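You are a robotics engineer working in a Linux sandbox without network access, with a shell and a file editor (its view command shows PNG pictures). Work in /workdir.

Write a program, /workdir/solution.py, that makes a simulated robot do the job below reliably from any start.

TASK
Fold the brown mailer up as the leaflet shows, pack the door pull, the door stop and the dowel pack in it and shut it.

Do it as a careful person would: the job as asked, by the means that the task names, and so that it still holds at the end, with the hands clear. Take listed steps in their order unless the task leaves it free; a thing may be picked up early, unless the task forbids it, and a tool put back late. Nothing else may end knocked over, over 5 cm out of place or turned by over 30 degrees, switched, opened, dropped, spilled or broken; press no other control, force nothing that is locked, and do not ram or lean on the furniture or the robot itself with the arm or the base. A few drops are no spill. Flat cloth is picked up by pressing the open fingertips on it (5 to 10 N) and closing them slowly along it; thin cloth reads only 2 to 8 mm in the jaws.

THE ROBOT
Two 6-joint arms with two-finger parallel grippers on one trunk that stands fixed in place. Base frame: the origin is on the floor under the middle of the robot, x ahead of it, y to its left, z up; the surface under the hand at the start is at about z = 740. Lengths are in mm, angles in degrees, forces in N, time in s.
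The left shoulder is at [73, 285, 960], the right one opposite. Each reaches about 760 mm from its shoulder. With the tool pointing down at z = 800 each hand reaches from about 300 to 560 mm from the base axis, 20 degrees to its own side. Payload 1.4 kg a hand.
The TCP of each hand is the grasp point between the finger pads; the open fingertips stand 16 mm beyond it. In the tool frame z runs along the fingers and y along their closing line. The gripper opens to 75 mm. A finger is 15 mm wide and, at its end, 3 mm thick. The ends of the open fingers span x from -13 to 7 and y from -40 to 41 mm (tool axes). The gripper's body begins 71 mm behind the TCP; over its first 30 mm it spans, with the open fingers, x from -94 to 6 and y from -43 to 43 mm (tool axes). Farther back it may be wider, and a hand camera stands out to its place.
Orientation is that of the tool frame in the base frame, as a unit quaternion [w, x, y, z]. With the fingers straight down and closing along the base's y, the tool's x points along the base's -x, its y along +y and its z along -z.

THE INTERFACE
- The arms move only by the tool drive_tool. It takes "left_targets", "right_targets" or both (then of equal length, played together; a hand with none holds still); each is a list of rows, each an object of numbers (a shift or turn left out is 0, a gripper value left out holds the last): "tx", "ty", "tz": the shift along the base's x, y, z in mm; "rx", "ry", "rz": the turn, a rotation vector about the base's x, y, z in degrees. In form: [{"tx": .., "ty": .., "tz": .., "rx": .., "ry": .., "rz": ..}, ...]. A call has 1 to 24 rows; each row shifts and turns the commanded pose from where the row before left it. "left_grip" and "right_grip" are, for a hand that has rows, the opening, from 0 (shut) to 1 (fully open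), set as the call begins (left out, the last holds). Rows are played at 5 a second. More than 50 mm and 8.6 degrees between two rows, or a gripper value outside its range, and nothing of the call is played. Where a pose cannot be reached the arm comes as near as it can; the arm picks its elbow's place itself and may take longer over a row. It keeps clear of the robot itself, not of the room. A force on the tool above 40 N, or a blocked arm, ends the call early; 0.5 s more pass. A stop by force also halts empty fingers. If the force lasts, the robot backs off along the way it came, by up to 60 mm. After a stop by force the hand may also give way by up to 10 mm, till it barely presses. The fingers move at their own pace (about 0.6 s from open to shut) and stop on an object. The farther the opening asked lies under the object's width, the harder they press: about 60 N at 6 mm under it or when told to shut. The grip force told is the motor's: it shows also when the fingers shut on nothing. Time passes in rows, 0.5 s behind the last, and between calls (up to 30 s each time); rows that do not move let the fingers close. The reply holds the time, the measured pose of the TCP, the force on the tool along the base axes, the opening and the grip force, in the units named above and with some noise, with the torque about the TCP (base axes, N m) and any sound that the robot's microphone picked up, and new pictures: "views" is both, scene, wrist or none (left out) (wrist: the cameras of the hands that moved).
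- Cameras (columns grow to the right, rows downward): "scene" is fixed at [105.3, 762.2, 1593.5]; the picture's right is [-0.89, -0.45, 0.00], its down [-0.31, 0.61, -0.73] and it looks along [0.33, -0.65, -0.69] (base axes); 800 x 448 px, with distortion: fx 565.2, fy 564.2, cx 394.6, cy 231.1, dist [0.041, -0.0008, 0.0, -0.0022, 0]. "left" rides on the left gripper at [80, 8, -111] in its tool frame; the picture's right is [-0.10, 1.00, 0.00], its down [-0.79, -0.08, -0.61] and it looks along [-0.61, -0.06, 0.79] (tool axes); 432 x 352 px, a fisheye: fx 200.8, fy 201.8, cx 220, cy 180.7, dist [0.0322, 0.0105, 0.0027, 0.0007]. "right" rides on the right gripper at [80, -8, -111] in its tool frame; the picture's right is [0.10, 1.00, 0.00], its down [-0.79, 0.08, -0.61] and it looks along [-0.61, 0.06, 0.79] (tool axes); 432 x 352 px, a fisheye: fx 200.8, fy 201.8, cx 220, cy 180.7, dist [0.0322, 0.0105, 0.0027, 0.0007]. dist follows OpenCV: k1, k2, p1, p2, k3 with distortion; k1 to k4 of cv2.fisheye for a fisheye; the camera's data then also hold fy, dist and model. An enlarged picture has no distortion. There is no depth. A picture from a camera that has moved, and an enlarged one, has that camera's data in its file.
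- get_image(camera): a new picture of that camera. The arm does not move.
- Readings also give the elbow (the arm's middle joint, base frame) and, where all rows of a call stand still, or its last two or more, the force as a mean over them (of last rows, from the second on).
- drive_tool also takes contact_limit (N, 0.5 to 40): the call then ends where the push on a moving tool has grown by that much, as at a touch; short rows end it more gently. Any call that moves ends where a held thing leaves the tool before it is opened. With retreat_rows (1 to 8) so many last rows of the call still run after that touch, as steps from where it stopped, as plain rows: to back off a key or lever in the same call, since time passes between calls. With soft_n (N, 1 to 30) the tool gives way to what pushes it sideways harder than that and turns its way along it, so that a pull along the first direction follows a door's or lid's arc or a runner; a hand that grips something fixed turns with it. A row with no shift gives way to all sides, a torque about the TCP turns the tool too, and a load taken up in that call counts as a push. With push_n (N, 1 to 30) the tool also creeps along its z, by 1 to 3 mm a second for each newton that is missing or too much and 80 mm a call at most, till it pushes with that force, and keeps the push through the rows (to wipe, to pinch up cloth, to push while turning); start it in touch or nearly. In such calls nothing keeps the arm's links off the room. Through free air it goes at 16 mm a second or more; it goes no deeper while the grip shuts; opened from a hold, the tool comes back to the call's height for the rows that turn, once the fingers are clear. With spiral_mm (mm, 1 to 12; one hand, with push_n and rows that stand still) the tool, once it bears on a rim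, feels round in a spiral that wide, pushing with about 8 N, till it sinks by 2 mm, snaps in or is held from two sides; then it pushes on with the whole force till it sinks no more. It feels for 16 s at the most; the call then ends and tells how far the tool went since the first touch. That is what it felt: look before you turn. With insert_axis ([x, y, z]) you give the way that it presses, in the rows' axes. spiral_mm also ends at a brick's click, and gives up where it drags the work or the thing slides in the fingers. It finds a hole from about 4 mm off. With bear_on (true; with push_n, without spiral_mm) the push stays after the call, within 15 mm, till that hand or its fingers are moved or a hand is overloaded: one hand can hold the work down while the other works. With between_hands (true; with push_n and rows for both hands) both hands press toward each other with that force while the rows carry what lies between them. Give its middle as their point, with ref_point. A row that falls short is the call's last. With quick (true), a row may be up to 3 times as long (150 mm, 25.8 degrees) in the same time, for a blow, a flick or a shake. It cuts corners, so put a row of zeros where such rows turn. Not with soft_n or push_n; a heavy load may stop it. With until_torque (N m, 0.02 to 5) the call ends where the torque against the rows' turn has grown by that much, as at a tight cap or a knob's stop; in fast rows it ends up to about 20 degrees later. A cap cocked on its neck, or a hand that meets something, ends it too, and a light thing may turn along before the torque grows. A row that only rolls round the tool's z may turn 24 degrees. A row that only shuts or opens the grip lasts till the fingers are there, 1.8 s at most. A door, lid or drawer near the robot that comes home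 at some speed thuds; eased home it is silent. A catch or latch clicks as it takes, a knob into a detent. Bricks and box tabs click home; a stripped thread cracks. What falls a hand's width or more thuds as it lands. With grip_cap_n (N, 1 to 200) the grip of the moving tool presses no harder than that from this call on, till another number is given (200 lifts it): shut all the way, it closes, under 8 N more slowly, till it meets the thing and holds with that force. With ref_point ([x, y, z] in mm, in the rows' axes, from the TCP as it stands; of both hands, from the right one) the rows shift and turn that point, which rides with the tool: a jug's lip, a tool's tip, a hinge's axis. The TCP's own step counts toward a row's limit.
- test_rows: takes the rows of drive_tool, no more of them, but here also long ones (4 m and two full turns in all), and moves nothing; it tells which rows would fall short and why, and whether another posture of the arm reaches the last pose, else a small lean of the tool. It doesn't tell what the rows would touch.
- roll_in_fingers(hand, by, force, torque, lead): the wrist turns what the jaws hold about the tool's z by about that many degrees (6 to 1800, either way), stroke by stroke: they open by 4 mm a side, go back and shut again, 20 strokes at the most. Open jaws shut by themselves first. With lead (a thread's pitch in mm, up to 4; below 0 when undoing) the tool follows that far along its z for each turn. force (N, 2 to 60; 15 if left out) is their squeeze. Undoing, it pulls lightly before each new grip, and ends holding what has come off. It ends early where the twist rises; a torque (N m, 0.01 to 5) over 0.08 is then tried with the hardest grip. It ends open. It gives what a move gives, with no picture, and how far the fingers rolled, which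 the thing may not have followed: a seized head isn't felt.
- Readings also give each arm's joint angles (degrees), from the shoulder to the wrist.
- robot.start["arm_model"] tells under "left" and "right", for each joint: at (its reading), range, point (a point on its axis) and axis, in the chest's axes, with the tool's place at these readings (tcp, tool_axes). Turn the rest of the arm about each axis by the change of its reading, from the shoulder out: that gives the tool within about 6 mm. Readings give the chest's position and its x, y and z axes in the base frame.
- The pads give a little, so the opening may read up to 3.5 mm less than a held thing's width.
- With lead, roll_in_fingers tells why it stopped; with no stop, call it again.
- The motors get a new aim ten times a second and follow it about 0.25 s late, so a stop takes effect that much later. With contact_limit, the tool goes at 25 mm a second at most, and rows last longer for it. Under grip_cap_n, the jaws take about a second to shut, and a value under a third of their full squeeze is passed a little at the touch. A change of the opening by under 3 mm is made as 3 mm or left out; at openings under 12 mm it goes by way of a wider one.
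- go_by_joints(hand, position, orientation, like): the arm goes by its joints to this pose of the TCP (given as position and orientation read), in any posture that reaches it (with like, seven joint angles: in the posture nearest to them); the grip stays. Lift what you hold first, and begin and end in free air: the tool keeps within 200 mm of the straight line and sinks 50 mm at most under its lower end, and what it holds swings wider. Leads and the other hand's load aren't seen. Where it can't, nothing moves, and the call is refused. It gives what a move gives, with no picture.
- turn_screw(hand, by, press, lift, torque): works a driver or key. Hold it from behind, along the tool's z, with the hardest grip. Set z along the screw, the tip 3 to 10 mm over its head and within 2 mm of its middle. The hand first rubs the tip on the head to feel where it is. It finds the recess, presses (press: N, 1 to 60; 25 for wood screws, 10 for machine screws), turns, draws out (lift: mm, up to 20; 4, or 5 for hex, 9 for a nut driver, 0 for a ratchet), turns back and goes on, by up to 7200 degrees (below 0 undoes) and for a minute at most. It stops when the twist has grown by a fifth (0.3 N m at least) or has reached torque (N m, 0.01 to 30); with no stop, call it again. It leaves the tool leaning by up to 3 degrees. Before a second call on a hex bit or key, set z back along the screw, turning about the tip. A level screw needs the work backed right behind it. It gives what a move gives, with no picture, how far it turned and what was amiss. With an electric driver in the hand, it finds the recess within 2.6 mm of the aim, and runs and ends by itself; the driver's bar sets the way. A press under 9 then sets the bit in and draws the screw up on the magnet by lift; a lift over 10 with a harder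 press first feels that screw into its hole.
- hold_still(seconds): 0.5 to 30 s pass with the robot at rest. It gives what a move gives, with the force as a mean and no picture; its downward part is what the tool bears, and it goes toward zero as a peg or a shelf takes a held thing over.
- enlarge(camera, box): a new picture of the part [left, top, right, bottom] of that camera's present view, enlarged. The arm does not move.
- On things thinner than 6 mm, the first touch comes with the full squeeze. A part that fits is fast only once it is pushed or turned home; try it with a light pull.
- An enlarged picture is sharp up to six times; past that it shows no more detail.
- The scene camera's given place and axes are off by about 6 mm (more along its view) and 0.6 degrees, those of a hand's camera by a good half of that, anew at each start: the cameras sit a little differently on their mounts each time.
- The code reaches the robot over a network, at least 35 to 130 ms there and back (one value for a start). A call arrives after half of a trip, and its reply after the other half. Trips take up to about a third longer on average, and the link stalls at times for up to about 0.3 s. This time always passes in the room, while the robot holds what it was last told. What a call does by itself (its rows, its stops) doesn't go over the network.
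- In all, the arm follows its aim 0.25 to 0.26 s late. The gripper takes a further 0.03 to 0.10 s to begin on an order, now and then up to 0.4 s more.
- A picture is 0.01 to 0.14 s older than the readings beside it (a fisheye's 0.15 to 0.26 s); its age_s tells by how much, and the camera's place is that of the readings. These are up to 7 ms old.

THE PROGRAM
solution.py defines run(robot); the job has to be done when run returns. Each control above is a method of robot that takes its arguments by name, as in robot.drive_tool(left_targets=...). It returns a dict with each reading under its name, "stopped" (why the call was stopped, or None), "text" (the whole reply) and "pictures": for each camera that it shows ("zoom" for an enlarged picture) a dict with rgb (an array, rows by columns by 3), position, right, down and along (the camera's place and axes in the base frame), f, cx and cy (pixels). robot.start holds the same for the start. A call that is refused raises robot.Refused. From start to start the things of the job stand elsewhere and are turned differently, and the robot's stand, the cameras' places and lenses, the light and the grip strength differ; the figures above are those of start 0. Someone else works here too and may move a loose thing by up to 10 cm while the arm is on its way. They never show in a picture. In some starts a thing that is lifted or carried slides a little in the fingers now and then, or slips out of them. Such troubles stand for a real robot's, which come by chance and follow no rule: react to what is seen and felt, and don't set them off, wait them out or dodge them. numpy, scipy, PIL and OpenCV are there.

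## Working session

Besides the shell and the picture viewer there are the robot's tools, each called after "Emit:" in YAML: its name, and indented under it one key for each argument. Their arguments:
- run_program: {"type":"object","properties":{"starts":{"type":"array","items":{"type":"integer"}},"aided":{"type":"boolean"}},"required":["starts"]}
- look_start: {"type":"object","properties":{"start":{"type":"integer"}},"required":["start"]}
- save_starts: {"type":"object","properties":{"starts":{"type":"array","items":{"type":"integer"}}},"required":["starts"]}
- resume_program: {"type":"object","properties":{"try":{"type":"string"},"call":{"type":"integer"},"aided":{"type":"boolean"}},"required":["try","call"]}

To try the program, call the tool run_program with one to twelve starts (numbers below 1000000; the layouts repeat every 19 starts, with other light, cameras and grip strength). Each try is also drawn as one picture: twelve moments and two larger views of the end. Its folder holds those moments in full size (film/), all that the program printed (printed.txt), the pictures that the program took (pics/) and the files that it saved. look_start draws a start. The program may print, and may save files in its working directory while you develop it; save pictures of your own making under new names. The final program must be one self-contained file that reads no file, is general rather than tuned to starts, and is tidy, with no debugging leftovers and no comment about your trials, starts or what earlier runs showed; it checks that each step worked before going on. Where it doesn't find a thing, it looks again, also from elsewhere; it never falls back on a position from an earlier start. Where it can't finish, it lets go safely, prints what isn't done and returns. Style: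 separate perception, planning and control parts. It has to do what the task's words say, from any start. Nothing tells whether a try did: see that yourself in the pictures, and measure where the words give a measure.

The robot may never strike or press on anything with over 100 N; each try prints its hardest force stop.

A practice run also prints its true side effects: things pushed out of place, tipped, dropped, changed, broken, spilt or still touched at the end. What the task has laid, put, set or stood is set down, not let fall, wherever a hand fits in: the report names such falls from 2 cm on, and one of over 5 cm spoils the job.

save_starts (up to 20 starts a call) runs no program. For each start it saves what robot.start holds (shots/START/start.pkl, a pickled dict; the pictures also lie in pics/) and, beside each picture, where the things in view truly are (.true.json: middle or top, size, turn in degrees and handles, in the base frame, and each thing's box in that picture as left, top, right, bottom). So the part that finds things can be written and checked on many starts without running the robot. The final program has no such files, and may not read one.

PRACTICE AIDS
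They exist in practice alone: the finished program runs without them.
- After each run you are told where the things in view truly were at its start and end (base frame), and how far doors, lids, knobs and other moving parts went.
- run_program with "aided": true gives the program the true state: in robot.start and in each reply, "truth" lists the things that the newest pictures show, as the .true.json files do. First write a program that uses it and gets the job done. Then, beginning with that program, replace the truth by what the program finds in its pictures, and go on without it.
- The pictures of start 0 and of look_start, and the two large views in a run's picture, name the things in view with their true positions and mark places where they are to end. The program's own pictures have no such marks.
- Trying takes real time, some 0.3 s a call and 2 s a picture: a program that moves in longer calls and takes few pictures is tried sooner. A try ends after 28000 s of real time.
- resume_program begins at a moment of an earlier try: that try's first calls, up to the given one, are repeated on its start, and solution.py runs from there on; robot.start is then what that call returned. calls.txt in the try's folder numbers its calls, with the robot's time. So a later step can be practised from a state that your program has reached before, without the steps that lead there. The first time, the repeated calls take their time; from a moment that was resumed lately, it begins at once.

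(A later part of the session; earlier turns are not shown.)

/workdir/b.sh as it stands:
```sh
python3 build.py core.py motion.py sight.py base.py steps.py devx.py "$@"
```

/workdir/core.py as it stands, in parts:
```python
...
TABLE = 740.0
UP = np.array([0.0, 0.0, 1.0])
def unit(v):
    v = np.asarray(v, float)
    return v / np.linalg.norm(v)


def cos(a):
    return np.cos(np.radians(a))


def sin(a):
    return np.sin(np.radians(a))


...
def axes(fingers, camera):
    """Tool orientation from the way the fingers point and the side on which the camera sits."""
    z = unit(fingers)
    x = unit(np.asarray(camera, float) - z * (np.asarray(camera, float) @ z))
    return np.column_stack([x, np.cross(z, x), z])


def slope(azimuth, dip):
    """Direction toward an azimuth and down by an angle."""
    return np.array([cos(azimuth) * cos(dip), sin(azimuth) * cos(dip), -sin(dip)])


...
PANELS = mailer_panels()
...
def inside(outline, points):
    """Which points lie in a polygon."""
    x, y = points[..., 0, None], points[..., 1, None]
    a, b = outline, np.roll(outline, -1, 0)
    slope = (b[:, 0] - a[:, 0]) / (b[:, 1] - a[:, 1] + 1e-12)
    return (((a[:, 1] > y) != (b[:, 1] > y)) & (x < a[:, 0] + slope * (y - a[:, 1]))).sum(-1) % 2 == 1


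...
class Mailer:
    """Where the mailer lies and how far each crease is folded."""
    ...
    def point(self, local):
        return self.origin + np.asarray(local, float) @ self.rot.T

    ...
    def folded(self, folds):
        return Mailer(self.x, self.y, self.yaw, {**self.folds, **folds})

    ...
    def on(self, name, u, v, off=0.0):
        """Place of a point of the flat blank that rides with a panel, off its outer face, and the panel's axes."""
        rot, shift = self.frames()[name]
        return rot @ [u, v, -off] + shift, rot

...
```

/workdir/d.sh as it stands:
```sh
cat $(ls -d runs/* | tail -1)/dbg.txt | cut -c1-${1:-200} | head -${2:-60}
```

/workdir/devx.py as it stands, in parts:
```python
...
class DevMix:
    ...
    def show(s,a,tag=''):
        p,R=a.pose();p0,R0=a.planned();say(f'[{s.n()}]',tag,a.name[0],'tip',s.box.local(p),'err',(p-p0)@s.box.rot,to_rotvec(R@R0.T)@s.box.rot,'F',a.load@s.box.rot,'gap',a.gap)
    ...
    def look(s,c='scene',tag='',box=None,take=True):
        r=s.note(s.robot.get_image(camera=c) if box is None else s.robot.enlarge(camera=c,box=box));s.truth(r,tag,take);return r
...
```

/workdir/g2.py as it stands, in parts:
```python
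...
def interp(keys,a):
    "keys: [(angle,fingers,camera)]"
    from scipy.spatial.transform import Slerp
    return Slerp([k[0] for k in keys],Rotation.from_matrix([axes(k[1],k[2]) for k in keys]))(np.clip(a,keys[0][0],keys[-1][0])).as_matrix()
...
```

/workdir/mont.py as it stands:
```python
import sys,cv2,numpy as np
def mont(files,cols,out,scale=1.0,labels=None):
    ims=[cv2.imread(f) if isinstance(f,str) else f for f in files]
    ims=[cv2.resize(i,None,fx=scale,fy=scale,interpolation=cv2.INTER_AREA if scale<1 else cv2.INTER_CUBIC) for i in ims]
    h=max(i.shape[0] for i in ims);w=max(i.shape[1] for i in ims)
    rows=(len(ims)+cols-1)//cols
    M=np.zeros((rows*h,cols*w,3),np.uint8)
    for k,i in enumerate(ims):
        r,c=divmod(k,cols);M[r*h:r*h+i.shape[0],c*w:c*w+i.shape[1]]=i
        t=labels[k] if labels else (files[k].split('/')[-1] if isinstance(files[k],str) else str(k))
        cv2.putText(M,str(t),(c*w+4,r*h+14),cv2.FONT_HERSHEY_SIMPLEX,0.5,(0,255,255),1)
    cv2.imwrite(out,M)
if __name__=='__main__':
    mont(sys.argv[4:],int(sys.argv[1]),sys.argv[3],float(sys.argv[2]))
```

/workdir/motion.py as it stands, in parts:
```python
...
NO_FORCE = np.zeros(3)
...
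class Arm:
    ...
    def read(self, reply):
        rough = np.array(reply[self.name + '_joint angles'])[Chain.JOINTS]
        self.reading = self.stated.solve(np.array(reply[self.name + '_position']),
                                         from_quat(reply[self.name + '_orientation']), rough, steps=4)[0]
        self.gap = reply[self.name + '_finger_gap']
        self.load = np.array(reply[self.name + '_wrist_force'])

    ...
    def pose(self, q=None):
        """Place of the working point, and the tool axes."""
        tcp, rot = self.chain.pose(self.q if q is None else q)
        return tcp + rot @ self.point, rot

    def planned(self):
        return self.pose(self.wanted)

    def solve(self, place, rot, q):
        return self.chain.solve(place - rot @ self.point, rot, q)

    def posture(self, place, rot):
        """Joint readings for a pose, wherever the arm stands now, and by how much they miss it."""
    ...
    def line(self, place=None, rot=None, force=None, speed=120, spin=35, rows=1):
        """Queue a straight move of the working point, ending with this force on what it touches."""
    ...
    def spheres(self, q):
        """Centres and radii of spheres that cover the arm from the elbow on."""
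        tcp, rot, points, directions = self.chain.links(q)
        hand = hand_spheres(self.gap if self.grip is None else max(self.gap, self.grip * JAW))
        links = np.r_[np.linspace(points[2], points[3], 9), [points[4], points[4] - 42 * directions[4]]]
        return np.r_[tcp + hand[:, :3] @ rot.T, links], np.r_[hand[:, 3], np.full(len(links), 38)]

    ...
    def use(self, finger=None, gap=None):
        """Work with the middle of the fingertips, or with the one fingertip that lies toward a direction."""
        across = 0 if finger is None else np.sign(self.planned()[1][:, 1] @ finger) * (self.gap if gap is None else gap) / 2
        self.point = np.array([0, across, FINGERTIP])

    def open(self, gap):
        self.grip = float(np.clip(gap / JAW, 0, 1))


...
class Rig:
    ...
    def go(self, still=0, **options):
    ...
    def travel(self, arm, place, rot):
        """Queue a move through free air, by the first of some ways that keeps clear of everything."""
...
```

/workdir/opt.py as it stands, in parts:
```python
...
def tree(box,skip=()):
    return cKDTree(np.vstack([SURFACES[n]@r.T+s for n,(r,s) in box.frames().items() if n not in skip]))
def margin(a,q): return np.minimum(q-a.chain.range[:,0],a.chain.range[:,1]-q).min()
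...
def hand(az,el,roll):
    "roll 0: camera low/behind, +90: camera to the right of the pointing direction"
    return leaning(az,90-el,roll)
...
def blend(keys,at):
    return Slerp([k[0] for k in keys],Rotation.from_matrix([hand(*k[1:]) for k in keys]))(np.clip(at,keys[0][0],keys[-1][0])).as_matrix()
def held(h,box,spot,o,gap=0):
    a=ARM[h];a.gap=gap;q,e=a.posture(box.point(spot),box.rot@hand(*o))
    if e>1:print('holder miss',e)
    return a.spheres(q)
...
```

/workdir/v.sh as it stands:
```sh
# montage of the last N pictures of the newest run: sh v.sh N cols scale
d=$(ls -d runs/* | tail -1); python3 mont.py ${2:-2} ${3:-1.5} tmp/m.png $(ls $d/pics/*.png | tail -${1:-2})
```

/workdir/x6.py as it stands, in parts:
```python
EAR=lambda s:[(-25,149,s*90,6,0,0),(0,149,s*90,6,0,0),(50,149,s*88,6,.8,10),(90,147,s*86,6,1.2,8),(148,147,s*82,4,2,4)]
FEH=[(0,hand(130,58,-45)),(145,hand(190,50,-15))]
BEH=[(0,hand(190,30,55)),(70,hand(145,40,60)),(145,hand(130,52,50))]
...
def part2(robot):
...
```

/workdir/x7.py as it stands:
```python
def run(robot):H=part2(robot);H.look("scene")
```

```bash
cd /workdir; cat > opt2.py <<'E'
"dev: hand-key optimiser with exact panel distances"
from opt import *
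EDG={n:(p['outline'],np.roll(p['outline'],-1,0)-p['outline']) for n,p in PANELS.items()}
def pdist(P,fr,name):
    R,t=fr[name];L=(P-t)@R;a,d=EDG[name];X=L[:,None,:2]-a
    D=np.linalg.norm(X-np.clip((X*d).sum(-1)/(d*d).sum(-1),0,1)[...,None]*d,axis=-1).min(1)
    return np.hypot(np.where(inside(a,L[:,:2]),0,D),L[:,2])
def slack(a,q,F,gap,why=False):
    "F: dict(T=tree,fr=frames,names=exact panels,o=other spheres)"
    a.gap=gap;P,r=a.spheres(q);p,R=a.pose(q);h=np.linalg.norm(P-p,axis=1);k=h>14;P,r,h=P[k],r[k],h[k];need=np.minimum(.2*h,15)
    D={'things':F['T'].query(P)[0]-r-1.5-need,'table':P[:,2]-TABLE-r-.6*need,'shelf':np.hypot(np.maximum(P[:,0]-162,0),np.maximum(P[:,2]-852,0))-r-15}
    for n in F['names']:D[n]=pdist(P,F['fr'],n)-r-1.5-need
    if F.get('o') is not None:D['arm']=(np.linalg.norm(P[:,None]-F['o'][0],axis=-1)-F['o'][1]).min(1)-r-35
    n=min(D,key=lambda n:D[n].min())
    return (D[n].min(),n,round(h[D[n].argmin()])) if why else D[n].min()
def frame(at,p,b,names,o=None,skip=()):
    return dict(at=at,p=p,rot=b.rot,fr=b.frames(),names=names,T=tree(b,list(names)+list(skip)),o=o)
def score2(a,frames,keys,gap=0,cap=10,verbose=False):
    S=[]
    for FF in frames:
        q=None
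        for F in FF:
            R=F['rot']@blend(keys,F['at']);q,e=a.posture(F['p'],R) if q is None else a.chain.solve(F['p']-R@a.point,R,q,steps=12)
            c=slack(a,q,F,gap,True);S.append(min(c[0],margin(a,q)-8-e,cap))
            if verbose:print('  ',round(F['at']),q,'slack',round(c[0]),*c[1:],'miss',round(e,1))
    S=np.array(S);K=np.array(keys)[:,1:]
    return S.min()+.5*S.mean()-.01*np.abs(np.diff(K,axis=0)).sum()
def tune2(a,frames,keys,gap=0,n=200,step=16,seed=0,cap=10):
    g=np.random.default_rng(seed);K=np.array(keys,float);s=score2(a,frames,K,gap,cap)
    for i in range(n):
        N=K.copy();d=g.normal(size=(len(K),3))*step*(.15**(i/n))*[1,.6,1.5]
        N[:,1:]+=d*(g.random((len(K),1))<.5) if i%3 else d[0]
        t=score2(a,frames,N,gap,cap)
        if t>s:s,K=t,N
    return round(s,1),np.round(K).astype(int).tolist()
E
cat > g8.py <<'E'
from opt2 import *
import sys
R=ARM['right'];B=[Mailer(410,0,-90,{'front':72,'back':60,'lid':-3,'right inner':25})]
def frames(name,sv,w0,extra={}):
    out=[]
    for b in B:
        o=held('left',b,(-45,-5,3),(40,58,-30));F=[]
        for a in range(-20,150,14):
            w=w0+np.interp(a,[0,50,90,140],[0,6,4,0]);bb=b.folded({**extra,name:max(a,0),name.split()[1]:w})
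            p=b.folded({**extra,name:a,name.split()[1]:w}).on(name,151,sv*(64+np.interp(a,[0,140],[30,20])),5)[0];F.append(frame(a,p,bb,[name],o))
        out.append(F)
    return out
if sys.argv[1]=='f':
    F=frames('right front ear',-1,70);starts=[[(0,150,40,r),(70,180,50,r),(145,200,55,r)] for r in(0,70,-70)]
else:
    F=frames('right back ear',1,58,{'right front ear':72});starts=[[(0,190,30,55),(70,145,40,60),(145,130,52,50)],[(0,190,30,-55),(70,145,40,-60),(145,130,52,-50)]]
res=[tune2(R,F,k) for k in starts]
for r in res:print(r)
score2(R,F,max(res)[1],verbose=True)
E
(python3 g8.py f > tmp/f.txt &); python3 g8.py b; sleep 12; cat tmp/f.txt
```

```text
(np.float64(-4.7), [[0, 187, 21, 70], [70, 152, 38, 74], [145, 145, 44, 76]])
(np.float64(-12.8), [[0, 135, 43, -39], [70, 153, 38, -39], [145, 139, 52, -2]])
   -20 [ -0.6  92.5  21.1  85.3  22.3 -40.3] slack -2 things 162 miss 0.0
   -6 [ -1.   85.   35.4  79.6  22.4 -41.5] slack -4 right back ear 22 miss 0.0
   8 [ -1.4  71.5  60.7  58.5  23.2 -30.6] slack -4 right back ear 22 miss 0.0
   22 [ -1.3  59.   83.5  32.8  26.2 -12.3] slack -4 things 91 miss 0.0
   36 [-0.4 50.2 99.4 13.2 31.   3.3] slack -2 right back ear 22 miss 0.0
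   50 [  1.3  43.6 111.3  -1.3  37.4  16.1] slack 0 right back ear 22 miss 0.0
   64 [  4.   38.4 119.7 -11.2  45.2  26.9] slack 2 right back ear 22 miss 0.0
   78 [  6.7  35.8 123.4 -15.1  50.4  32.9] slack 4 right back ear 22 miss 0.0
   92 [  8.9  35.  124.2 -16.3  53.2  36.3] slack 6 right back ear 16 miss 0.0
   106 [ 11.1  34.9 124.1 -16.9  56.   39.4] slack 6 right back ear 16 miss 0.0
   120 [ 13.1  35.4 123.1 -17.   58.7  42.3] slack 6 right back ear 16 miss 0.0
   134 [ 14.9  36.4 121.4 -16.6  61.3  44.9] slack 5 right back ear 16 miss 0.0
   148 [ 16.1  38.  119.2 -16.1  63.2  46.8] slack 0 things 162 miss 0.0
(np.float64(-9.2), [[0, 165, 24, 61], [70, 186, 36, 62], [145, 178, 33, 62]])
(np.float64(-7.6), [[0, 149, 49, 119], [70, 155, 47, 105], [145, 168, 52, 122]])
(np.float64(-11.1), [[0, 116, 58, -77], [70, 169, 42, -60], [145, 182, 41, 73]])
   -20 [  4.5  25.3 156.  -28.2  57.7  72.4] slack 0 things 95 miss 0.0
   -6 [  3.4  24.8 153.6 -24.6  57.2  71.2] slack -6 right front ear 36 miss 0.0
   8 [  2.8  25.  150.3 -20.9  56.5  68.4] slack -7 right front ear 16 miss 0.0
   22 [  2.9  25.8 146.4 -17.6  55.7  64.6] slack -4 right front ear 16 miss 0.0
   36 [  3.5  26.9 142.7 -15.   55.1  61.4] slack -1 right front ear 16 miss 0.0
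   50 [  4.7  28.3 139.2 -13.1  54.8  58.6] slack 0 things 122 miss 0.0
   64 [  6.1  29.2 136.5 -11.7  54.6  56.3] slack 3 things 122 miss 0.0
   78 [  7.9  30.1 133.7  -9.5  55.   56.5] slack 5 right front ear 22 miss 0.0
   92 [  9.8  31.  131.2  -6.8  55.7  58.7] slack 5 right front ear 22 miss 0.0
   106 [ 11.7  31.8 129.3  -4.6  56.3  60.9] slack 5 right front ear 22 miss 0.0
   120 [ 13.6  32.5 127.9  -2.8  56.8  63.1] slack 5 right front ear 22 miss 0.0
   134 [ 15.3  33.1 127.   -1.6  57.1  65.1] slack 4 right front ear 22 miss 0.0
   148 [ 16.9  33.6 127.1  -1.4  57.4  67. ] slack 2 right front ear 22 miss 0.0
```

```bash
cd /workdir; sed -i 's/np.interp(a,\[0,140\],\[30,20\])/np.interp(a,[0,140],[44,36] if sv<0 else [32,26])/; s/for r in(0,70,-70)/for r in(0,110,-60)/' g8.py; (python3 g8.py f > tmp/f.txt &); python3 g8.py b; sleep 14; cat tmp/f.txt
```

```text
(np.float64(-4.7), [[0, 184, 23, 82], [70, 170, 29, 81], [145, 138, 50, 95]])
(np.float64(-11.4), [[0, 166, 35, -56], [70, 144, 40, -51], [145, 131, 49, -3]])
   -20 [ -1.   82.4  41.8  67.4  23.5 -20.5] slack -2 things 162 miss 0.0
   -6 [ -1.4  78.6  48.4  65.5  23.6 -21.7] slack -5 right back ear 22 miss 0.0
   8 [ -1.6  71.7  60.9  56.6  24.  -18.1] slack -5 right back ear 22 miss 0.0
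   22 [ -1.6  64.1  74.5  44.   24.9 -11.1] slack -4 things 91 miss 0.0
   36 [-1.1 57.9 85.7 32.3 26.2 -3.7] slack -4 things 91 miss 0.0
   50 [-0.1 52.7 95.2 21.1 27.9  3.9] slack 3 things 91 miss 0.0
   64 [  1.2  48.7 102.5  11.1  30.   11.3] slack 6 right back ear 22 miss 0.0
   78 [  3.   44.6 110.1   0.1  34.6  22.7] slack 7 right back ear 16 miss 0.0
   92 [  5.5  40.9 116.4  -8.6  41.5  35.3] slack 7 right back ear 16 miss 0.0
   106 [  8.5  38.1 120.3 -13.4  49.1  46. ] slack 7 right back ear 16 miss 0.0
   120 [ 11.8  36.3 122.  -14.9  57.1  55.5] slack 7 right back ear 16 miss 0.0
   134 [ 15.   35.4 121.8 -13.9  65.   64.2] slack 6 right back ear 16 miss 0.0
   148 [ 17.6  35.7 119.9 -11.6  71.   70.8] slack 4 things 91 miss 0.0
(np.float64(-7.6), [[0, 170, 40, -23], [70, 181, 40, -25], [145, 189, 42, 18]])
(np.float64(-6.6), [[0, 151, 50, 126], [70, 169, 43, 111], [145, 176, 38, 116]])
(np.float64(-8.4), [[0, 168, 31, 14], [70, 156, 27, 18], [145, 163, 33, 43]])
   -20 [  4.3  20.5 156.3 -21.5  57.5  76.7] slack 3 right front ear 28 miss 0.0
   -6 [  3.2  20.3 153.7 -18.2  57.   75.4] slack -4 right front ear 23 miss 0.0
   8 [  2.1  21.6 149.5 -14.   55.   70.7] slack -7 right front ear 16 miss 0.0
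   22 [  1.5  24.1 143.9  -9.1  52.2  63.6] slack -4 right front ear 16 miss 0.0
   36 [  1.7  26.9 138.1  -4.5  49.7  57.1] slack -2 right front ear 16 miss 0.0
   50 [  2.5  29.8 132.5  -0.2  47.6  51.1] slack 1 right front ear 16 miss 0.0
   64 [  3.7  32.1 127.5   3.8  45.8  45.4] slack 3 right front ear 16 miss 0.0
   78 [  5.2  33.9 124.5   5.5  44.7  43.8] slack 6 right front ear 16 miss 0.0
   92 [  6.7  35.1 123.2   4.9  43.9  45.3] slack 8 right front ear 16 miss 0.0
   106 [  8.3  36.  122.7   3.8  43.1  47. ] slack 9 right front ear 22 miss 0.0
   120 [  9.8  36.8 122.9   2.   42.3  48.6] slack 9 right front ear 22 miss 0.0
   134 [ 11.2  37.5 123.6  -0.2  41.5  50.2] slack 7 right front ear 22 miss 0.0
   148 [ 12.6  38.  124.9  -2.9  40.9  51.8] slack 4 right front ear 22 miss 0.0
```

```bash
cd /workdir; python3 - <<'E'
t=open('x6.py').read()
t=t.replace("EAR=lambda s:[(-25,149,s*90,6,0,0),(0,149,s*90,6,0,0),(50,149,s*88,6,.8,10),(90,147,s*86,6,1.2,8),(148,147,s*82,4,2,4)]",
"EAR=lambda s:[(-25,150,s*102,6,0,0),(0,150,s*102,6,0,0),(50,150,s*102,6,.8,7),(90,148,s*101,6,1.2,3),(148,147,s*98,3,2,-6)]")
t=t.replace("FEH=[(0,hand(130,58,-45)),(145,hand(190,50,-15))]","FEH=[(0,hand(152,42,0)),(70,hand(175,45,0)),(145,hand(190,48,0))]")
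open('x6.py','w').write(t)
E
sh b.sh x4.py x6.py x7.py 043_start13:122
```

```text
(no output)
```

Emit:
resume_program:
  try: "043_start13"
  call: 122
  aided: true

```text
start 13: the program crashed; ended at 314 s after 0 calls; force stops 0; side effects: fittings is still touched; picture: runs/044_start13/film.png
truly, at the start (base frame, mm): brown mailer middle [391.0, -43.0, 741.0], turned -131.0 degrees; door pull middle [493.0, 400.0, 748.0], turned -93.0 degrees; brown mailer inside top [394.0, -46.0, 743.0], turned -131.0 degrees; door stop middle [296.0, -409.0, 748.0], turned -58.0 degrees; dowel pack middle [652.0, -384.0, 748.0], turned -60.0 degrees; brown mailer front wall middle [315.0, 23.0, 741.0], turned to 0.0 degrees (shut 90.0, open 0.0); brown mailer right front ear middle [228.0, -78.0, 741.0], turned to -0.0 degrees (shut 90.0, open 0.0); brown mailer right wall top middle [268.0, -182.0, 741.0], turned to 0.0 degrees (shut 90.0, open 0.0); brown mailer right outer wall middle [295.0, -152.0, 741.0], turned to 0.0 degrees (shut 90.0, open 0.0); brown mailer right inner wall middle [242.0, -211.0, 741.0], turned to 0.0 degrees (shut 90.0, open 0.0); brown mailer left front ear middle [405.0, 123.0, 741.0], turned to -0.0 degrees (shut 90.0, open 0.0); brown mailer right back ear middle [377.0, -209.0, 741.0], turned to 0.0 degrees (shut 90.0, open 0.0); brown mailer left outer wall middle [486.0, 66.0, 741.0], turned to 0.0 degrees (shut 90.0, open 0.0); brown mailer back wall middle [466.0, -109.0, 741.0], turned to -0.0 degrees (shut 90.0, open 0.0); brown mailer right lid wing middle [458.0, -268.0, 741.0], turned to 0.0 degrees (shut 90.0, open 0.0); brown mailer left wall top middle [513.0, 96.0, 741.0], turned to 0.0 degrees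 (shut 90.0, open 0.0)
truly, at the end (base frame, mm): brown mailer middle [412.0, 0.0, 741.0], turned -93.0 degrees; door pull middle [493.0, 400.0, 748.0], turned -93.0 degrees; brown mailer inside top [416.0, -1.0, 743.0], turned -93.0 degrees; door stop middle [296.0, -409.0, 748.0], turned -58.0 degrees; dowel pack middle [652.0, -384.0, 748.0], turned -60.0 degrees; brown mailer front wall middle [336.0, 3.0, 776.0], turned to 70.4 degrees (shut 90.0, open 0.0); brown mailer left outer wall middle [419.0, 144.0, 742.0], turned to 0.0 degrees (shut 90.0, open 0.0); brown mailer left front ear middle [343.0, 137.0, 775.0], turned to -0.9 degrees (shut 90.0, open 0.0); brown mailer back wall middle [497.0, -5.0, 772.0], turned to 55.0 degrees (shut 90.0, open 0.0); brown mailer left back ear middle [503.0, 129.0, 770.0], turned to 0.0 degrees (shut 90.0, open 0.0); brown mailer right inner wall middle [402.0, -221.0, 757.0], turned to 25.1 degrees (shut 90.0, open 0.0); brown mailer left wall top middle [421.0, 184.0, 742.0], turned to -0.1 degrees (shut 90.0, open 0.0); brown mailer right wall top middle [403.0, -185.0, 742.0], turned to -0.2 degrees (shut 90.0, open 0.0); brown mailer left inner wall middle [423.0, 223.0, 742.0], turned to 0.1 degrees (shut 90.0, open 0.0); brown mailer right front ear middle [330.0, -130.0, 775.0], turned to -0.9 degrees (shut 90.0, open 0.0); brown mailer lid middle [554.0, -7.0, 852.0], turned to -0.4 degrees (shut 90.0, open 0.0)
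truly, parts that move: brown mailer front wall turns from 90 (shut) to 0 (open) degrees: 0 at the start, 0 to 71.5 on the way, 70.4 at the end; brown mailer right front ear turns from 90 (shut) to 0 (open) degrees: -0 at the start, -0.9 to -0 on the way, -0.9 at the end; brown mailer right wall top turns from 90 (shut) to 0 (open) degrees: 0 at the start, -0.3 to 0.6 on the way, -0.2 at the end; brown mailer right outer wall turns from 90 (shut) to 0 (open) degrees: 0 at the start, 0 to 0 on the way, 0 at the end; brown mailer right inner wall turns from 90 (shut) to 0 (open) degrees: 0 at the start, 0 to 57.7 on the way, 25.1 at the end; brown mailer left front ear turns from 90 (shut) to 0 (open) degrees: -0 at the start, -0.9 to -0 on the way, -0.9 at the end; brown mailer right back ear turns from 90 (shut) to 0 (open) degrees: 0 at the start, 0 to 0 on the way, -0 at the end; brown mailer left outer wall turns from 90 (shut) to 0 (open) degrees: 0 at the start, 0 to 0 on the way, 0 at the end
Traceback (most recent call last):
  File "solution.py", line 978, in run
    def run(robot): _run(Tape(robot))
                    ~~~~^^^^^^^^^^^^^
  File "solution.py", line 953, in run
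    def run(robot):H=part2(robot);H.look("scene")
                     ~~~~~^^^^^^^
  File "solution.py", line 948, in part2
    R.use();R.open(0);p,r,f=H.pushing(name,EAR(s),K,-20);H.travel(R,p-50*r[:,2],r);R.line(p,speed=60);H.go(grip_cap_n=200)
                                                         ~~~~~~~~^^^^^^^^^^^^^^^^^
  File "solution.py", line 434, in travel
    raise Setback(f'the {arm.name} arm cannot reach there')
<run_path>.Setback: the right arm cannot reach there
```

```bash
cd /workdir; sh d.sh; sh v.sh 2 2 1.0
```

```text
--- live after call 122
[122]  TRUTH 411 -1 z741 yaw -93.5 tilt 0 back=55 front=70 Lfe=-1 Rfe=-1 Rinner=25
   IK miss travel right 16.6 [ 286.5 -172.1  803.7] [ 12.2  -5.3 158.   -5.6  57.  -41.3]
```

```bash
cd /workdir; python3 - <<'E'
t=open('x6.py').read()
t=t.replace("FEH=[(0,hand(152,42,0)),(70,hand(175,45,0)),(145,hand(190,48,0))]","FEH=[(0,hand(168,40,-20)),(70,hand(180,42,-20)),(145,hand(189,45,10))]")
t=t.replace("H.travel(R,p-50*r[:,2],r)","H.travel(R,p-35*r[:,2],r)")
open('x6.py','w').write(t)
E
sh b.sh x4.py x6.py x7.py 043_start13:122
```

```text
(no output)
```

Emit:
resume_program:
  try: "043_start13"
  call: 122
  aided: true

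```text
start 13: the program ran to its end; ended at 368 s after 19 calls; force stops 0; side effects: fittings is still touched; picture: runs/045_start13/film.png
truly, at the start (base frame, mm): brown mailer middle [391.0, -43.0, 741.0], turned -131.0 degrees; door pull middle [493.0, 400.0, 748.0], turned -93.0 degrees; brown mailer inside top [394.0, -46.0, 743.0], turned -131.0 degrees; door stop middle [296.0, -409.0, 748.0], turned -58.0 degrees; dowel pack middle [652.0, -384.0, 748.0], turned -60.0 degrees; brown mailer front wall middle [315.0, 23.0, 741.0], turned to 0.0 degrees (shut 90.0, open 0.0); brown mailer right front ear middle [228.0, -78.0, 741.0], turned to -0.0 degrees (shut 90.0, open 0.0); brown mailer right wall top middle [268.0, -182.0, 741.0], turned to 0.0 degrees (shut 90.0, open 0.0); brown mailer right outer wall middle [295.0, -152.0, 741.0], turned to 0.0 degrees (shut 90.0, open 0.0); brown mailer right inner wall middle [242.0, -211.0, 741.0], turned to 0.0 degrees (shut 90.0, open 0.0); brown mailer left front ear middle [405.0, 123.0, 741.0], turned to -0.0 degrees (shut 90.0, open 0.0); brown mailer right back ear middle [377.0, -209.0, 741.0], turned to 0.0 degrees (shut 90.0, open 0.0); brown mailer left outer wall middle [486.0, 66.0, 741.0], turned to 0.0 degrees (shut 90.0, open 0.0); brown mailer back wall middle [466.0, -109.0, 741.0], turned to -0.0 degrees (shut 90.0, open 0.0); brown mailer right lid wing middle [458.0, -268.0, 741.0], turned to 0.0 degrees (shut 90.0, open 0.0); brown mailer left wall top middle [513.0, 96.0, 741.0], turned to 0.0 degrees (shut 90.0, open 0.0)
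truly, at the end (base frame, mm): brown mailer middle [412.0, -1.0, 741.0], turned -93.0 degrees; door pull middle [493.0, 400.0, 748.0], turned -93.0 degrees; brown mailer inside top [416.0, -1.0, 743.0], turned -93.0 degrees; door stop middle [296.0, -409.0, 748.0], turned -58.0 degrees; dowel pack middle [652.0, -384.0, 748.0], turned -60.0 degrees; brown mailer front wall middle [329.0, 3.0, 772.0], turned to 57.3 degrees (shut 90.0, open 0.0); brown mailer left outer wall middle [419.0, 144.0, 742.0], turned to 0.0 degrees (shut 90.0, open 0.0); brown mailer left front ear middle [336.0, 137.0, 771.0], turned to -0.9 degrees (shut 90.0, open 0.0); brown mailer back wall middle [503.0, -5.0, 766.0], turned to 43.0 degrees (shut 90.0, open 0.0); brown mailer right back ear middle [478.0, -116.0, 786.0], turned to 75.0 degrees (shut 90.0, open 0.0); brown mailer right inner wall middle [402.0, -221.0, 757.0], turned to 25.1 degrees (shut 90.0, open 0.0); brown mailer left back ear middle [509.0, 129.0, 765.0], turned to 0.0 degrees (shut 90.0, open 0.0); brown mailer right wall top middle [403.0, -185.0, 742.0], turned to -0.2 degrees (shut 90.0, open 0.0); brown mailer left wall top middle [421.0, 184.0, 742.0], turned to -0.1 degrees (shut 90.0, open 0.0); brown mailer right lid wing middle [570.0, -133.0, 834.0], turned to 1.1 degrees (shut 90.0, open 0.0); brown mailer right outer wall middle [405.0, -145.0, 742.0], turned to 0.0 degrees (shut 90.0, open 0.0)
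truly, parts that move: brown mailer front wall turns from 90 (shut) to 0 (open) degrees: 0 at the start, 0 to 83.7 on the way, 57.3 at the end; brown mailer right front ear turns from 90 (shut) to 0 (open) degrees: -0 at the start, -0.9 to 152.7 on the way, 78.2 at the end; brown mailer right wall top turns from 90 (shut) to 0 (open) degrees: 0 at the start, -0.2 to 0 on the way, -0.2 at the end; brown mailer right outer wall turns from 90 (shut) to 0 (open) degrees: 0 at the start, 0 to 0 on the way, 0 at the end; brown mailer right inner wall turns from 90 (shut) to 0 (open) degrees: 0 at the start, 0 to 25.1 on the way, 25.1 at the end; brown mailer left front ear turns from 90 (shut) to 0 (open) degrees: -0 at the start, -0.9 to -0 on the way, -0.9 at the end; brown mailer right back ear turns from 90 (shut) to 0 (open) degrees: 0 at the start, 0 to 145.2 on the way, 75 at the end; brown mailer left outer wall turns from 90 (shut) to 0 (open) degrees: 0 at the start, 0 to 0 on the way, 0 at the end
```

```bash
cd /workdir; sh d.sh; sh v.sh 2 2 1.0
```

```text
--- live after call 122
[122]  TRUTH 411 -1 z741 yaw -93.5 tilt 0 back=55 front=70 Lfe=-1 Rfe=-1 Rinner=25
[124] 50 r tip [140.9 -48.5  39.2] err [ 2.4 -6.  -6.1] [-1.  -1.  -0.4] F [ 2.1 -2.1  0.9] gap 0.0
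[125]  TRUTH 411 -2 z741 yaw -93.5 tilt 0 back=55 front=84 Lfe=-1 Rfe=36 Rinner=25
[126] 100 r tip [ 99.9 -35.1  47.8] err [-3.  -0.7 -1.8] [0.2 0.3 0.3] F [ 2.  -2.1  0.8] gap 0.0
[127]  TRUTH 411 -2 z741 yaw -93.5 tilt 0 back=55 front=68 Lfe=-1 Rfe=103 Rinner=25
[128] 148 r tip [ 68.6 -64.6  39.4] err [-2.4 -8.2 -3.5] [-1.2  0.   0.6] F [0.3 1.3 1.9] gap 0.0
[129]  TRUTH 411 -2 z741 yaw -93.5 tilt 0 back=55 front=57 Lfe=-1 Rfe=153 Rinner=25
[131]  TRUTH 411 -2 z741 yaw -93.5 tilt 0 back=55 front=57 Lfe=-1 Rfe=78 Rinner=25
[133] 50 r tip [138.1  49.9  45.5] err [-0.4 -4.9 -4. ] [-0.6 -0.1  0.5] F [ 1.4  3.2 -1.7] gap 0.0
[134]  TRUTH 411 -2 z741 yaw -93.5 tilt 0 back=63 front=57 Lfe=-1 Rbe=50 Rfe=78 Rinner=25 Rwing=1
[135] 100 r tip [99.9 47.3 55.5] err [-3.  -0.9 -0.2] [0.  0.4 0.6] F [ 1.6 -1.6 -1.5] gap 0.0
[136]  TRUTH 411 -2 z741 yaw -93.5 tilt 0 back=56 front=57 Lfe=-1 Rbe=100 Rfe=78 Rinner=25 Rwing=1
[137] 148 r tip [67.5 71.7 45.2] err [-3.5  4.1  1.8] [1.2 0.6 0.1] F [ 2.2 -3.2  1. ] gap 0.0
[138]  TRUTH 411 -2 z741 yaw -93.5 tilt 0 back=42 front=57 Lfe=-1 Rbe=145 Rfe=78 Rwing=1
[140]  TRUTH 411 -2 z741 yaw -93.5 tilt 0 back=43 front=57 Lfe=-1 Rbe=75 Rinner=25 Rwing=1
[141]  TRUTH 411 -2 z741 yaw -93.5 tilt 0 back=43 front=57 Lfe=-1 Rbe=75 Rinner=25 Rwing=1
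```

```bash
cd /workdir; cat > g12.py <<'E'
from opt2 import *
import sys
R=ARM['right'];B=[Mailer(410,0,-90,{'front':60,'back':50,'lid':-3,'right inner':25,'right front ear':78,'right back ear':76})]
def frames(name,sv,a0):
    out=[]
    for b in B:
        o=held('left',b,(-45,-5,3),(40,58,-30));F=[]
        for a in range(a0,96,10):
            p=b.folded({name:a}).on(name,88,sv*(64+55),5)[0];F.append(frame(a,p,b.folded({name:max(a,a0+10)}),[name],o))
        out.append(F)
    return out
if sys.argv[1]=='f':
    F=frames('front',-1,40);starts=[[(40,160,40,r),(95,160,45,r)] for r in(0,110,-60)]
else:
    F=frames('back',1,30);starts=[[(30,195,25,r),(95,190,30,r)] for r in(0,70,-60)]
res=[tune2(R,F,k) for k in starts]
for r in res:print(r)
score2(R,F,max(res)[1],verbose=True)
E
(python3 g12.py f > tmp/f.txt &); python3 g12.py b; sleep 3; cat tmp/f.txt
```

```text
(np.float64(-14.8), [[30, 150, 24, 96], [95, 170, 9, 109]])
(np.float64(-23.4), [[30, 157, 12, 91], [95, 197, 20, 177]])
(np.float64(-8.9), [[30, 111, 64, -44], [95, 126, 46, -74]])
   30 [ 28.7  47.2  87.6  19.4  93.4 -37.1] slack -6 back 16 miss 0.0
   40 [ 29.4  43.2  94.6  13.3  93.3 -43.1] slack -2 things 52 miss 0.0
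   50 [ 29.9  39.4 101.5   7.2  92.9 -49.3] slack -2 back 16 miss 0.0
   60 [ 30.4  35.9 108.3   1.   92.1 -55.5] slack -3 back 16 miss 0.0
   70 [ 30.8  32.9 114.8  -5.3  91.  -61.7] slack -4 back 16 miss 0.0
   80 [ 31.   30.4 121.1 -11.8  89.5 -68. ] slack -4 back 16 miss 0.0
   90 [ 31.1  28.5 127.  -18.3  87.6 -74.4] slack -6 back 22 miss 0.0
(np.float64(-6.0), [[40, 94, 46, -81], [95, 108, 52, -102]])
(np.float64(-13.2), [[40, 160, 42, 127], [95, 148, 39, 125]])
(np.float64(-5.3), [[40, 102, 44, -74], [95, 96, 44, -107]])
   40 [ 63.8  22.1 149.6 -24.4 124.4 -32.5] slack -6 shelf 152 miss 0.0
   50 [ 63.4  21.3 148.4 -21.8 124.7 -37.8] slack -5 front 16 miss 0.0
   60 [ 62.7  21.  147.1 -19.9 124.8 -43.3] slack -2 front 22 miss 0.0
   70 [ 61.9  21.2 146.  -18.7 124.9 -49. ] slack 1 front 22 miss 0.0
   80 [ 60.9  21.8 144.9 -18.2 125.  -54.9] slack 4 front 16 miss 0.0
   90 [ 59.8  22.8 143.8 -18.4 125.1 -61. ] slack 6 front 16 miss 0.0
```

```bash
cd /workdir; cat > g13.py <<'E'
from opt2 import *
R=ARM['right']
for name,sv,ws in(('right back ear',1,(43,60,75,92)),('right front ear',-1,(55,70,92))):
 for dip in(30,45,60,75,90):
  o=[]
  for w in ws:
    b=Mailer(410,0,-90,{'front':65,'back':60,'lid':-3,'right inner':25,'right front ear':78,'right back ear':76,name.split()[1]:w})
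    p,fr=b.on(name,152,sv*(64+42));n=fr[:,2];d=b.rot@slope(90,dip);d=unit(d-n*(d@n));y=n;x=np.cross(y,d);x=x if x@b.rot@(-V*sin(dip)-UP*cos(dip))>0 else -x
    r=axes(d,x);q,e=R.posture(p,r);F=frame(0,p,b,[],held('left',b,(-45,-5,3),(40,58,-30)),skip=[name]);s=slack(R,q,F,25,True);o.append(f'{w}: {s[0]:.0f} {s[1]} {s[2]} m{margin(R,q)-e:.0f}')
  print(name,dip,' | '.join(o))
E
python3 g13.py
```

```text
right back ear 30 43: -6 things 162 m17 | 60: 4 things 87 m13 | 75: -8 things 67 m11 | 92: -20 things 67 m10
right back ear 45 43: 5 things 162 m30 | 60: 14 things 162 m27 | 75: 9 things 67 m24 | 92: -8 things 67 m22
right back ear 60 43: 29 things 162 m48 | 60: 34 things 97 m44 | 75: 11 things 97 m42 | 92: -20 things 221 m39
right back ear 75 43: 38 things 97 m53 | 60: 11 things 97 m54 | 75: -16 things 122 m55 | 92: -36 things 200 m58
right back ear 90 43: 14 things 97 m25 | 60: -16 things 122 m28 | 75: -40 things 221 m31 | 92: -50 things 152 m34
right front ear 30 55: -3 shelf 162 m6 | 70: -0 things 67 m11 | 92: -21 things 67 m16
right front ear 45 55: 0 shelf 162 m14 | 70: 14 things 55 m19 | 92: -7 things 67 m25
right front ear 60 55: 19 shelf 162 m25 | 70: 27 things 55 m31 | 92: 8 things 67 m37
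right front ear 75 55: 40 things 15 m38 | 70: 33 things 73 m44 | 92: 10 things 73 m51
right front ear 90 55: 25 things 97 m47 | 70: 15 things 73 m44 | 92: -6 things 73 m40
```

```bash
cd /workdir; cat > x7.py <<'E'
def upright(H,arm,name,sv,dip,top=84):
    wall=name.split()[1];b=H.box
    def at(w):
        p,fr=b.folded({wall:w}).on(name,152,sv*106);n=fr[:,2];d=b.rot@slope(90,dip);d=unit(d-n*(d@n));x=np.cross(n,d)
        return p,axes(d,x*np.sign(x@b.rot@(-V*sin(dip)-UP*cos(dip))))
    arm.use();arm.open(28);p,r=at(b.folds[wall]);H.travel(arm,p-55*r[:,2],r);H.go();arm.line(p,speed=60);H.go(still=1)
    arm.open(0);H.go(still=5,grip_cap_n=8);H.show(arm)
    for w in np.linspace(b.folds[wall],top,8)[1:]:arm.line(*at(w))
    H.go(still=2);H.show(arm);H.look('right');arm.open(28);H.go(still=2);p,r=arm.planned();arm.line(p-60*r[:,2]);H.go();H.look('right')
def part3(robot):
    H=part2(robot);L,R=H.arms;H.look('scene')
    upright(H,R,'right back ear',1,55);upright(H,R,'right front ear',-1,68)
    return H
def roll(H,R,keys,v=-12,skew=20):
    b=H.box
    for u,z,dip,gap,look,*f in keys:
        r=b.rot@axes((-U*cos(dip)-UP*sin(dip))*cos(skew)+V*sin(skew),-V)
        if gap is not None:
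            if R.queue:H.go()
            R.open(gap);H.go(still=3);R.use(b.rot@(UP-U),gap)
        R.line(b.point((u,v,z)),r,speed=50,spin=25,force=b.rot@np.array(f[0] if f else NO_FORCE,float))
        if look:H.go(still=2);H.show(R);H.look('right',take=False)
def run(robot):
    H=part3(robot);L,R=H.arms;b=H.box
    R.use();R.open(0);H.travel(R,b.point((285,-12,38)),b.rot@axes((-U*cos(30)-UP*sin(30))*cos(20)+V*sin(20),-V));H.go(grip_cap_n=200)
    roll(H,R,[(232,8,30,None,1),(205,55,30,None,1),(191,79,30,55,1),(149,102,30,None,1),(116,91,30,None,1),(83,92,50,None,1),(58,77,68,None,1),(56,50,90,None,1)])
    H.look('scene')
E
sh b.sh x4.py x6.py x7.py 045_start13:141
```

```text
(no output)
```

Emit:
resume_program:
  try: "045_start13"
  call: 141
  aided: true

```text
start 13: the program ran to its end; ended at 436 s after 35 calls; force stops 0; side effects: fittings is still touched; fittings right inner is still touched; picture: runs/046_start13/film.png
truly, at the start (base frame, mm): brown mailer middle [391.0, -43.0, 741.0], turned -131.0 degrees; door pull middle [493.0, 400.0, 748.0], turned -93.0 degrees; brown mailer inside top [394.0, -46.0, 743.0], turned -131.0 degrees; door stop middle [296.0, -409.0, 748.0], turned -58.0 degrees; dowel pack middle [652.0, -384.0, 748.0], turned -60.0 degrees; brown mailer front wall middle [315.0, 23.0, 741.0], turned to 0.0 degrees (shut 90.0, open 0.0); brown mailer right front ear middle [228.0, -78.0, 741.0], turned to -0.0 degrees (shut 90.0, open 0.0); brown mailer right wall top middle [268.0, -182.0, 741.0], turned to 0.0 degrees (shut 90.0, open 0.0); brown mailer right outer wall middle [295.0, -152.0, 741.0], turned to 0.0 degrees (shut 90.0, open 0.0); brown mailer right inner wall middle [242.0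, -211.0, 741.0], turned to 0.0 degrees (shut 90.0, open 0.0); brown mailer left front ear middle [405.0, 123.0, 741.0], turned to -0.0 degrees (shut 90.0, open 0.0); brown mailer right back ear middle [377.0, -209.0, 741.0], turned to 0.0 degrees (shut 90.0, open 0.0); brown mailer left outer wall middle [486.0, 66.0, 741.0], turned to 0.0 degrees (shut 90.0, open 0.0); brown mailer back wall middle [466.0, -109.0, 741.0], turned to -0.0 degrees (shut 90.0, open 0.0); brown mailer right lid wing middle [458.0, -268.0, 741.0], turned to 0.0 degrees (shut 90.0, open 0.0); brown mailer left wall top middle [513.0, 96.0, 741.0], turned to 0.0 degrees (shut 90.0, open 0.0)
truly, at the end (base frame, mm): brown mailer middle [413.0, -1.0, 741.0], turned -93.0 degrees; door pull middle [493.0, 400.0, 748.0], turned -93.0 degrees; door stop middle [296.0, -409.0, 748.0], turned -58.0 degrees; dowel pack middle [652.0, -384.0, 748.0], turned -60.0 degrees; brown mailer right wall top middle [408.0, -93.0, 816.0], turned to 14.4 degrees (shut 90.0, open 0.0); brown mailer right inner wall middle [410.0, -56.0, 815.0], turned to 70.3 degrees (shut 90.0, open 0.0); brown mailer right outer wall middle [408.0, -102.0, 777.0], turned to 101.5 degrees (shut 90.0, open 0.0); brown mailer right front ear middle [351.0, -88.0, 784.0], turned to 120.3 degrees (shut 90.0, open 0.0); brown mailer right back ear middle [466.0, -98.0, 785.0], turned to 112.3 degrees (shut 90.0, open 0.0); brown mailer front wall middle [333.0, 3.0, 774.0], turned to 63.7 degrees (shut 90.0, open 0.0); brown mailer left outer wall middle [420.0, 144.0, 742.0], turned to 0.0 degrees (shut 90.0, open 0.0); brown mailer back wall middle [495.0, -5.0, 773.0], turned to 60.2 degrees (shut 90.0, open 0.0); brown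 mailer left front ear middle [339.0, 137.0, 773.0], turned to -0.9 degrees (shut 90.0, open 0.0); brown mailer left back ear middle [500.0, 129.0, 772.0], turned to 0.0 degrees (shut 90.0, open 0.0); brown mailer left wall top middle [422.0, 184.0, 742.0], turned to -0.1 degrees (shut 90.0, open 0.0); brown mailer right lid wing middle [538.0, -132.0, 859.0], turned to 1.1 degrees (shut 90.0, open 0.0)
truly, parts that move: brown mailer front wall turns from 90 (shut) to 0 (open) degrees: 0 at the start, 0 to 83.7 on the way, 63.7 at the end; brown mailer right front ear turns from 90 (shut) to 0 (open) degrees: -0 at the start, -0.9 to 152.7 on the way, 120.3 at the end; brown mailer right wall top turns from 90 (shut) to 0 (open) degrees: 0 at the start, -0.2 to 15.2 on the way, 14.4 at the end; brown mailer right outer wall turns from 90 (shut) to 0 (open) degrees: 0 at the start, 0 to 101.5 on the way, 101.5 at the end; brown mailer right inner wall turns from 90 (shut) to 0 (open) degrees: 0 at the start, 0 to 70.3 on the way, 70.3 at the end; brown mailer left front ear turns from 90 (shut) to 0 (open) degrees: -0 at the start, -0.9 to -0 on the way, -0.9 at the end; brown mailer right back ear turns from 90 (shut) to 0 (open) degrees: 0 at the start, 0 to 145.2 on the way, 112.3 at the end; brown mailer left outer wall turns from 90 (shut) to 0 (open) degrees: 0 at the start, 0 to 0 on the way, 0 at the end
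```

```bash
cd /workdir; sh d.sh; sh v.sh 9 3 1.0
```

```text
--- live after call 141
[141]  TRUTH 411 -2 z741 yaw -93.5 tilt 0 back=43 front=57 Lfe=-1 Rbe=75 Rinner=25 Rwing=1
[144]  r tip [116.4  62.7  61.2] err [-0.8 -1.  -2.1] [-0.2 -0.7 -0.1] F [ 2.5 -2.7  1. ] gap 2.8
[145]  r tip [112.9  37.8  56.6] err [-4.3 14.6  8.6] [ 3.1  1.  -1.6] F [1.  0.7 6.4] gap 3.7
[146]  TRUTH 411 -2 z741 yaw -93.5 tilt 0 back=63 front=57 Lfe=-1 Rbe=80 Rfe=78 Rinner=25 Rwing=1
[149]  TRUTH 411 -2 z741 yaw -93.5 tilt 0 back=62 front=57 Lfe=-1 Rbe=75 Rfe=78 Rinner=25
[152]  r tip [114.7 -50.5  58.4] err [ 0.  -2.5 -3.3] [-0.7 -0.   0.4] F [ 0.9 -1.2  4.5] gap 2.5
[153]  r tip [114.6 -31.6  51. ] err [ 0.  -8.9  3. ] [-2.2  0.1  0.9] F [ 2.7 -3.5  6.3] gap 2.8
[154]  TRUTH 412 -2 z741 yaw -93.5 tilt 0 back=62 front=74 Lfe=-1 Rbe=75 Rfe=79 Rinner=25
[157]  TRUTH 412 -2 z741 yaw -93.5 tilt 0 back=62 front=72 Lfe=-1 Rbe=75 Rfe=78 Rinner=25
[159]  r tip [230.6 -14.8   6.5] err [-1.4 -2.8 -1.5] [-0.4  0.3  0.3] F [0.8 0.4 1. ] gap 0.0
[160]  TRUTH 412 -2 z741 yaw -93.5 tilt 0 back=62 front=72 Lfe=-1 Rbe=75 Rfe=78 Rinner=25
[161]  r tip [206.3 -13.7  49.9] err [ 1.3 -1.7 -5.1] [-0.4 -0.9 -0.1] F [ 1.8  2.  -2.6] gap 0.0
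[162]  TRUTH 412 -2 z741 yaw -93.5 tilt 0 back=62 front=72 Lfe=-1 Rbe=75 Rfe=78 Rinner=38 Router=14
[164]  r tip [191.5 -13.5  74.1] err [ 0.5 -1.5 -4.9] [-0.5 -0.8 -0.5] F [ 1.5  1.5 -3.7] gap 55.1
[165]  TRUTH 412 -2 z741 yaw -93.5 tilt 0 back=62 front=72 Lfe=-1 Rbe=75 Rfe=78 Rinner=39 Router=29 Rtop=6
[166]  r tip [148.2 -11.5 102.2] err [-0.8  0.5  0.2] [ 0.3 -0.4 -0.1] F [ 2.5  2.1 -1.1] gap 55.2
[167]  TRUTH 412 -2 z741 yaw -93.5 tilt 0 back=62 front=72 Lfe=-1 Rbe=75 Rfe=78 Rinner=42 Router=54 Rtop=7 Rwing=1
[168]  r tip [113.4 -14.9  96.6] err [-2.6 -2.9  5.6] [0.  1.8 1.3] F [ 1.6 -0.1  3.6] gap 55.3
[169]  TRUTH 412 -2 z741 yaw -93.5 tilt 0 back=60 front=70 Lfe=-1 Rbe=82 Rfe=84 Rinner=43 Router=77 Rtop=8 Rwing=1
[170]  r tip [80.6 -9.7 97.9] err [-2.4  2.3  5.9] [1.1 1.1 0.5] F [ 1.1 -1.5  0.9] gap 55.2
[171]  TRUTH 412 -2 z741 yaw -93.5 tilt 0 back=60 front=70 Lfe=-1 Rbe=100 Rfe=105 Rinner=39 Router=95 Rtop=7
[172]  r tip [53.6 -7.  81.7] err [-4.4  5.   4.7] [ 1.2  1.1 -0. ] F [ 2.5 -2.5  2.4] gap 55.2
[173]  TRUTH 412 -2 z741 yaw -93.5 tilt 0 back=59 front=67 Lfe=-1 Rbe=109 Rfe=119 Rinner=63 Router=100 Rtop=15
[174]  r tip [47.6 -4.8 74. ] err [-8.4  7.2 24. ] [1.9 1.9 0.5] F [ 4.2 -5.1 11.8] gap 55.0
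[175]  TRUTH 412 -2 z741 yaw -93.5 tilt 0 back=60 front=64 Lfe=-1 Rbe=112 Rfe=120 Rinner=70 Router=101 Rtop=14 Rwing=1
[176]  TRUTH 412 -2 z741 yaw -93.5 tilt 0 back=60 front=64 Lfe=-1 Rbe=112 Rfe=120 Rinner=70 Router=102 Rtop=14 Rwing=1
```

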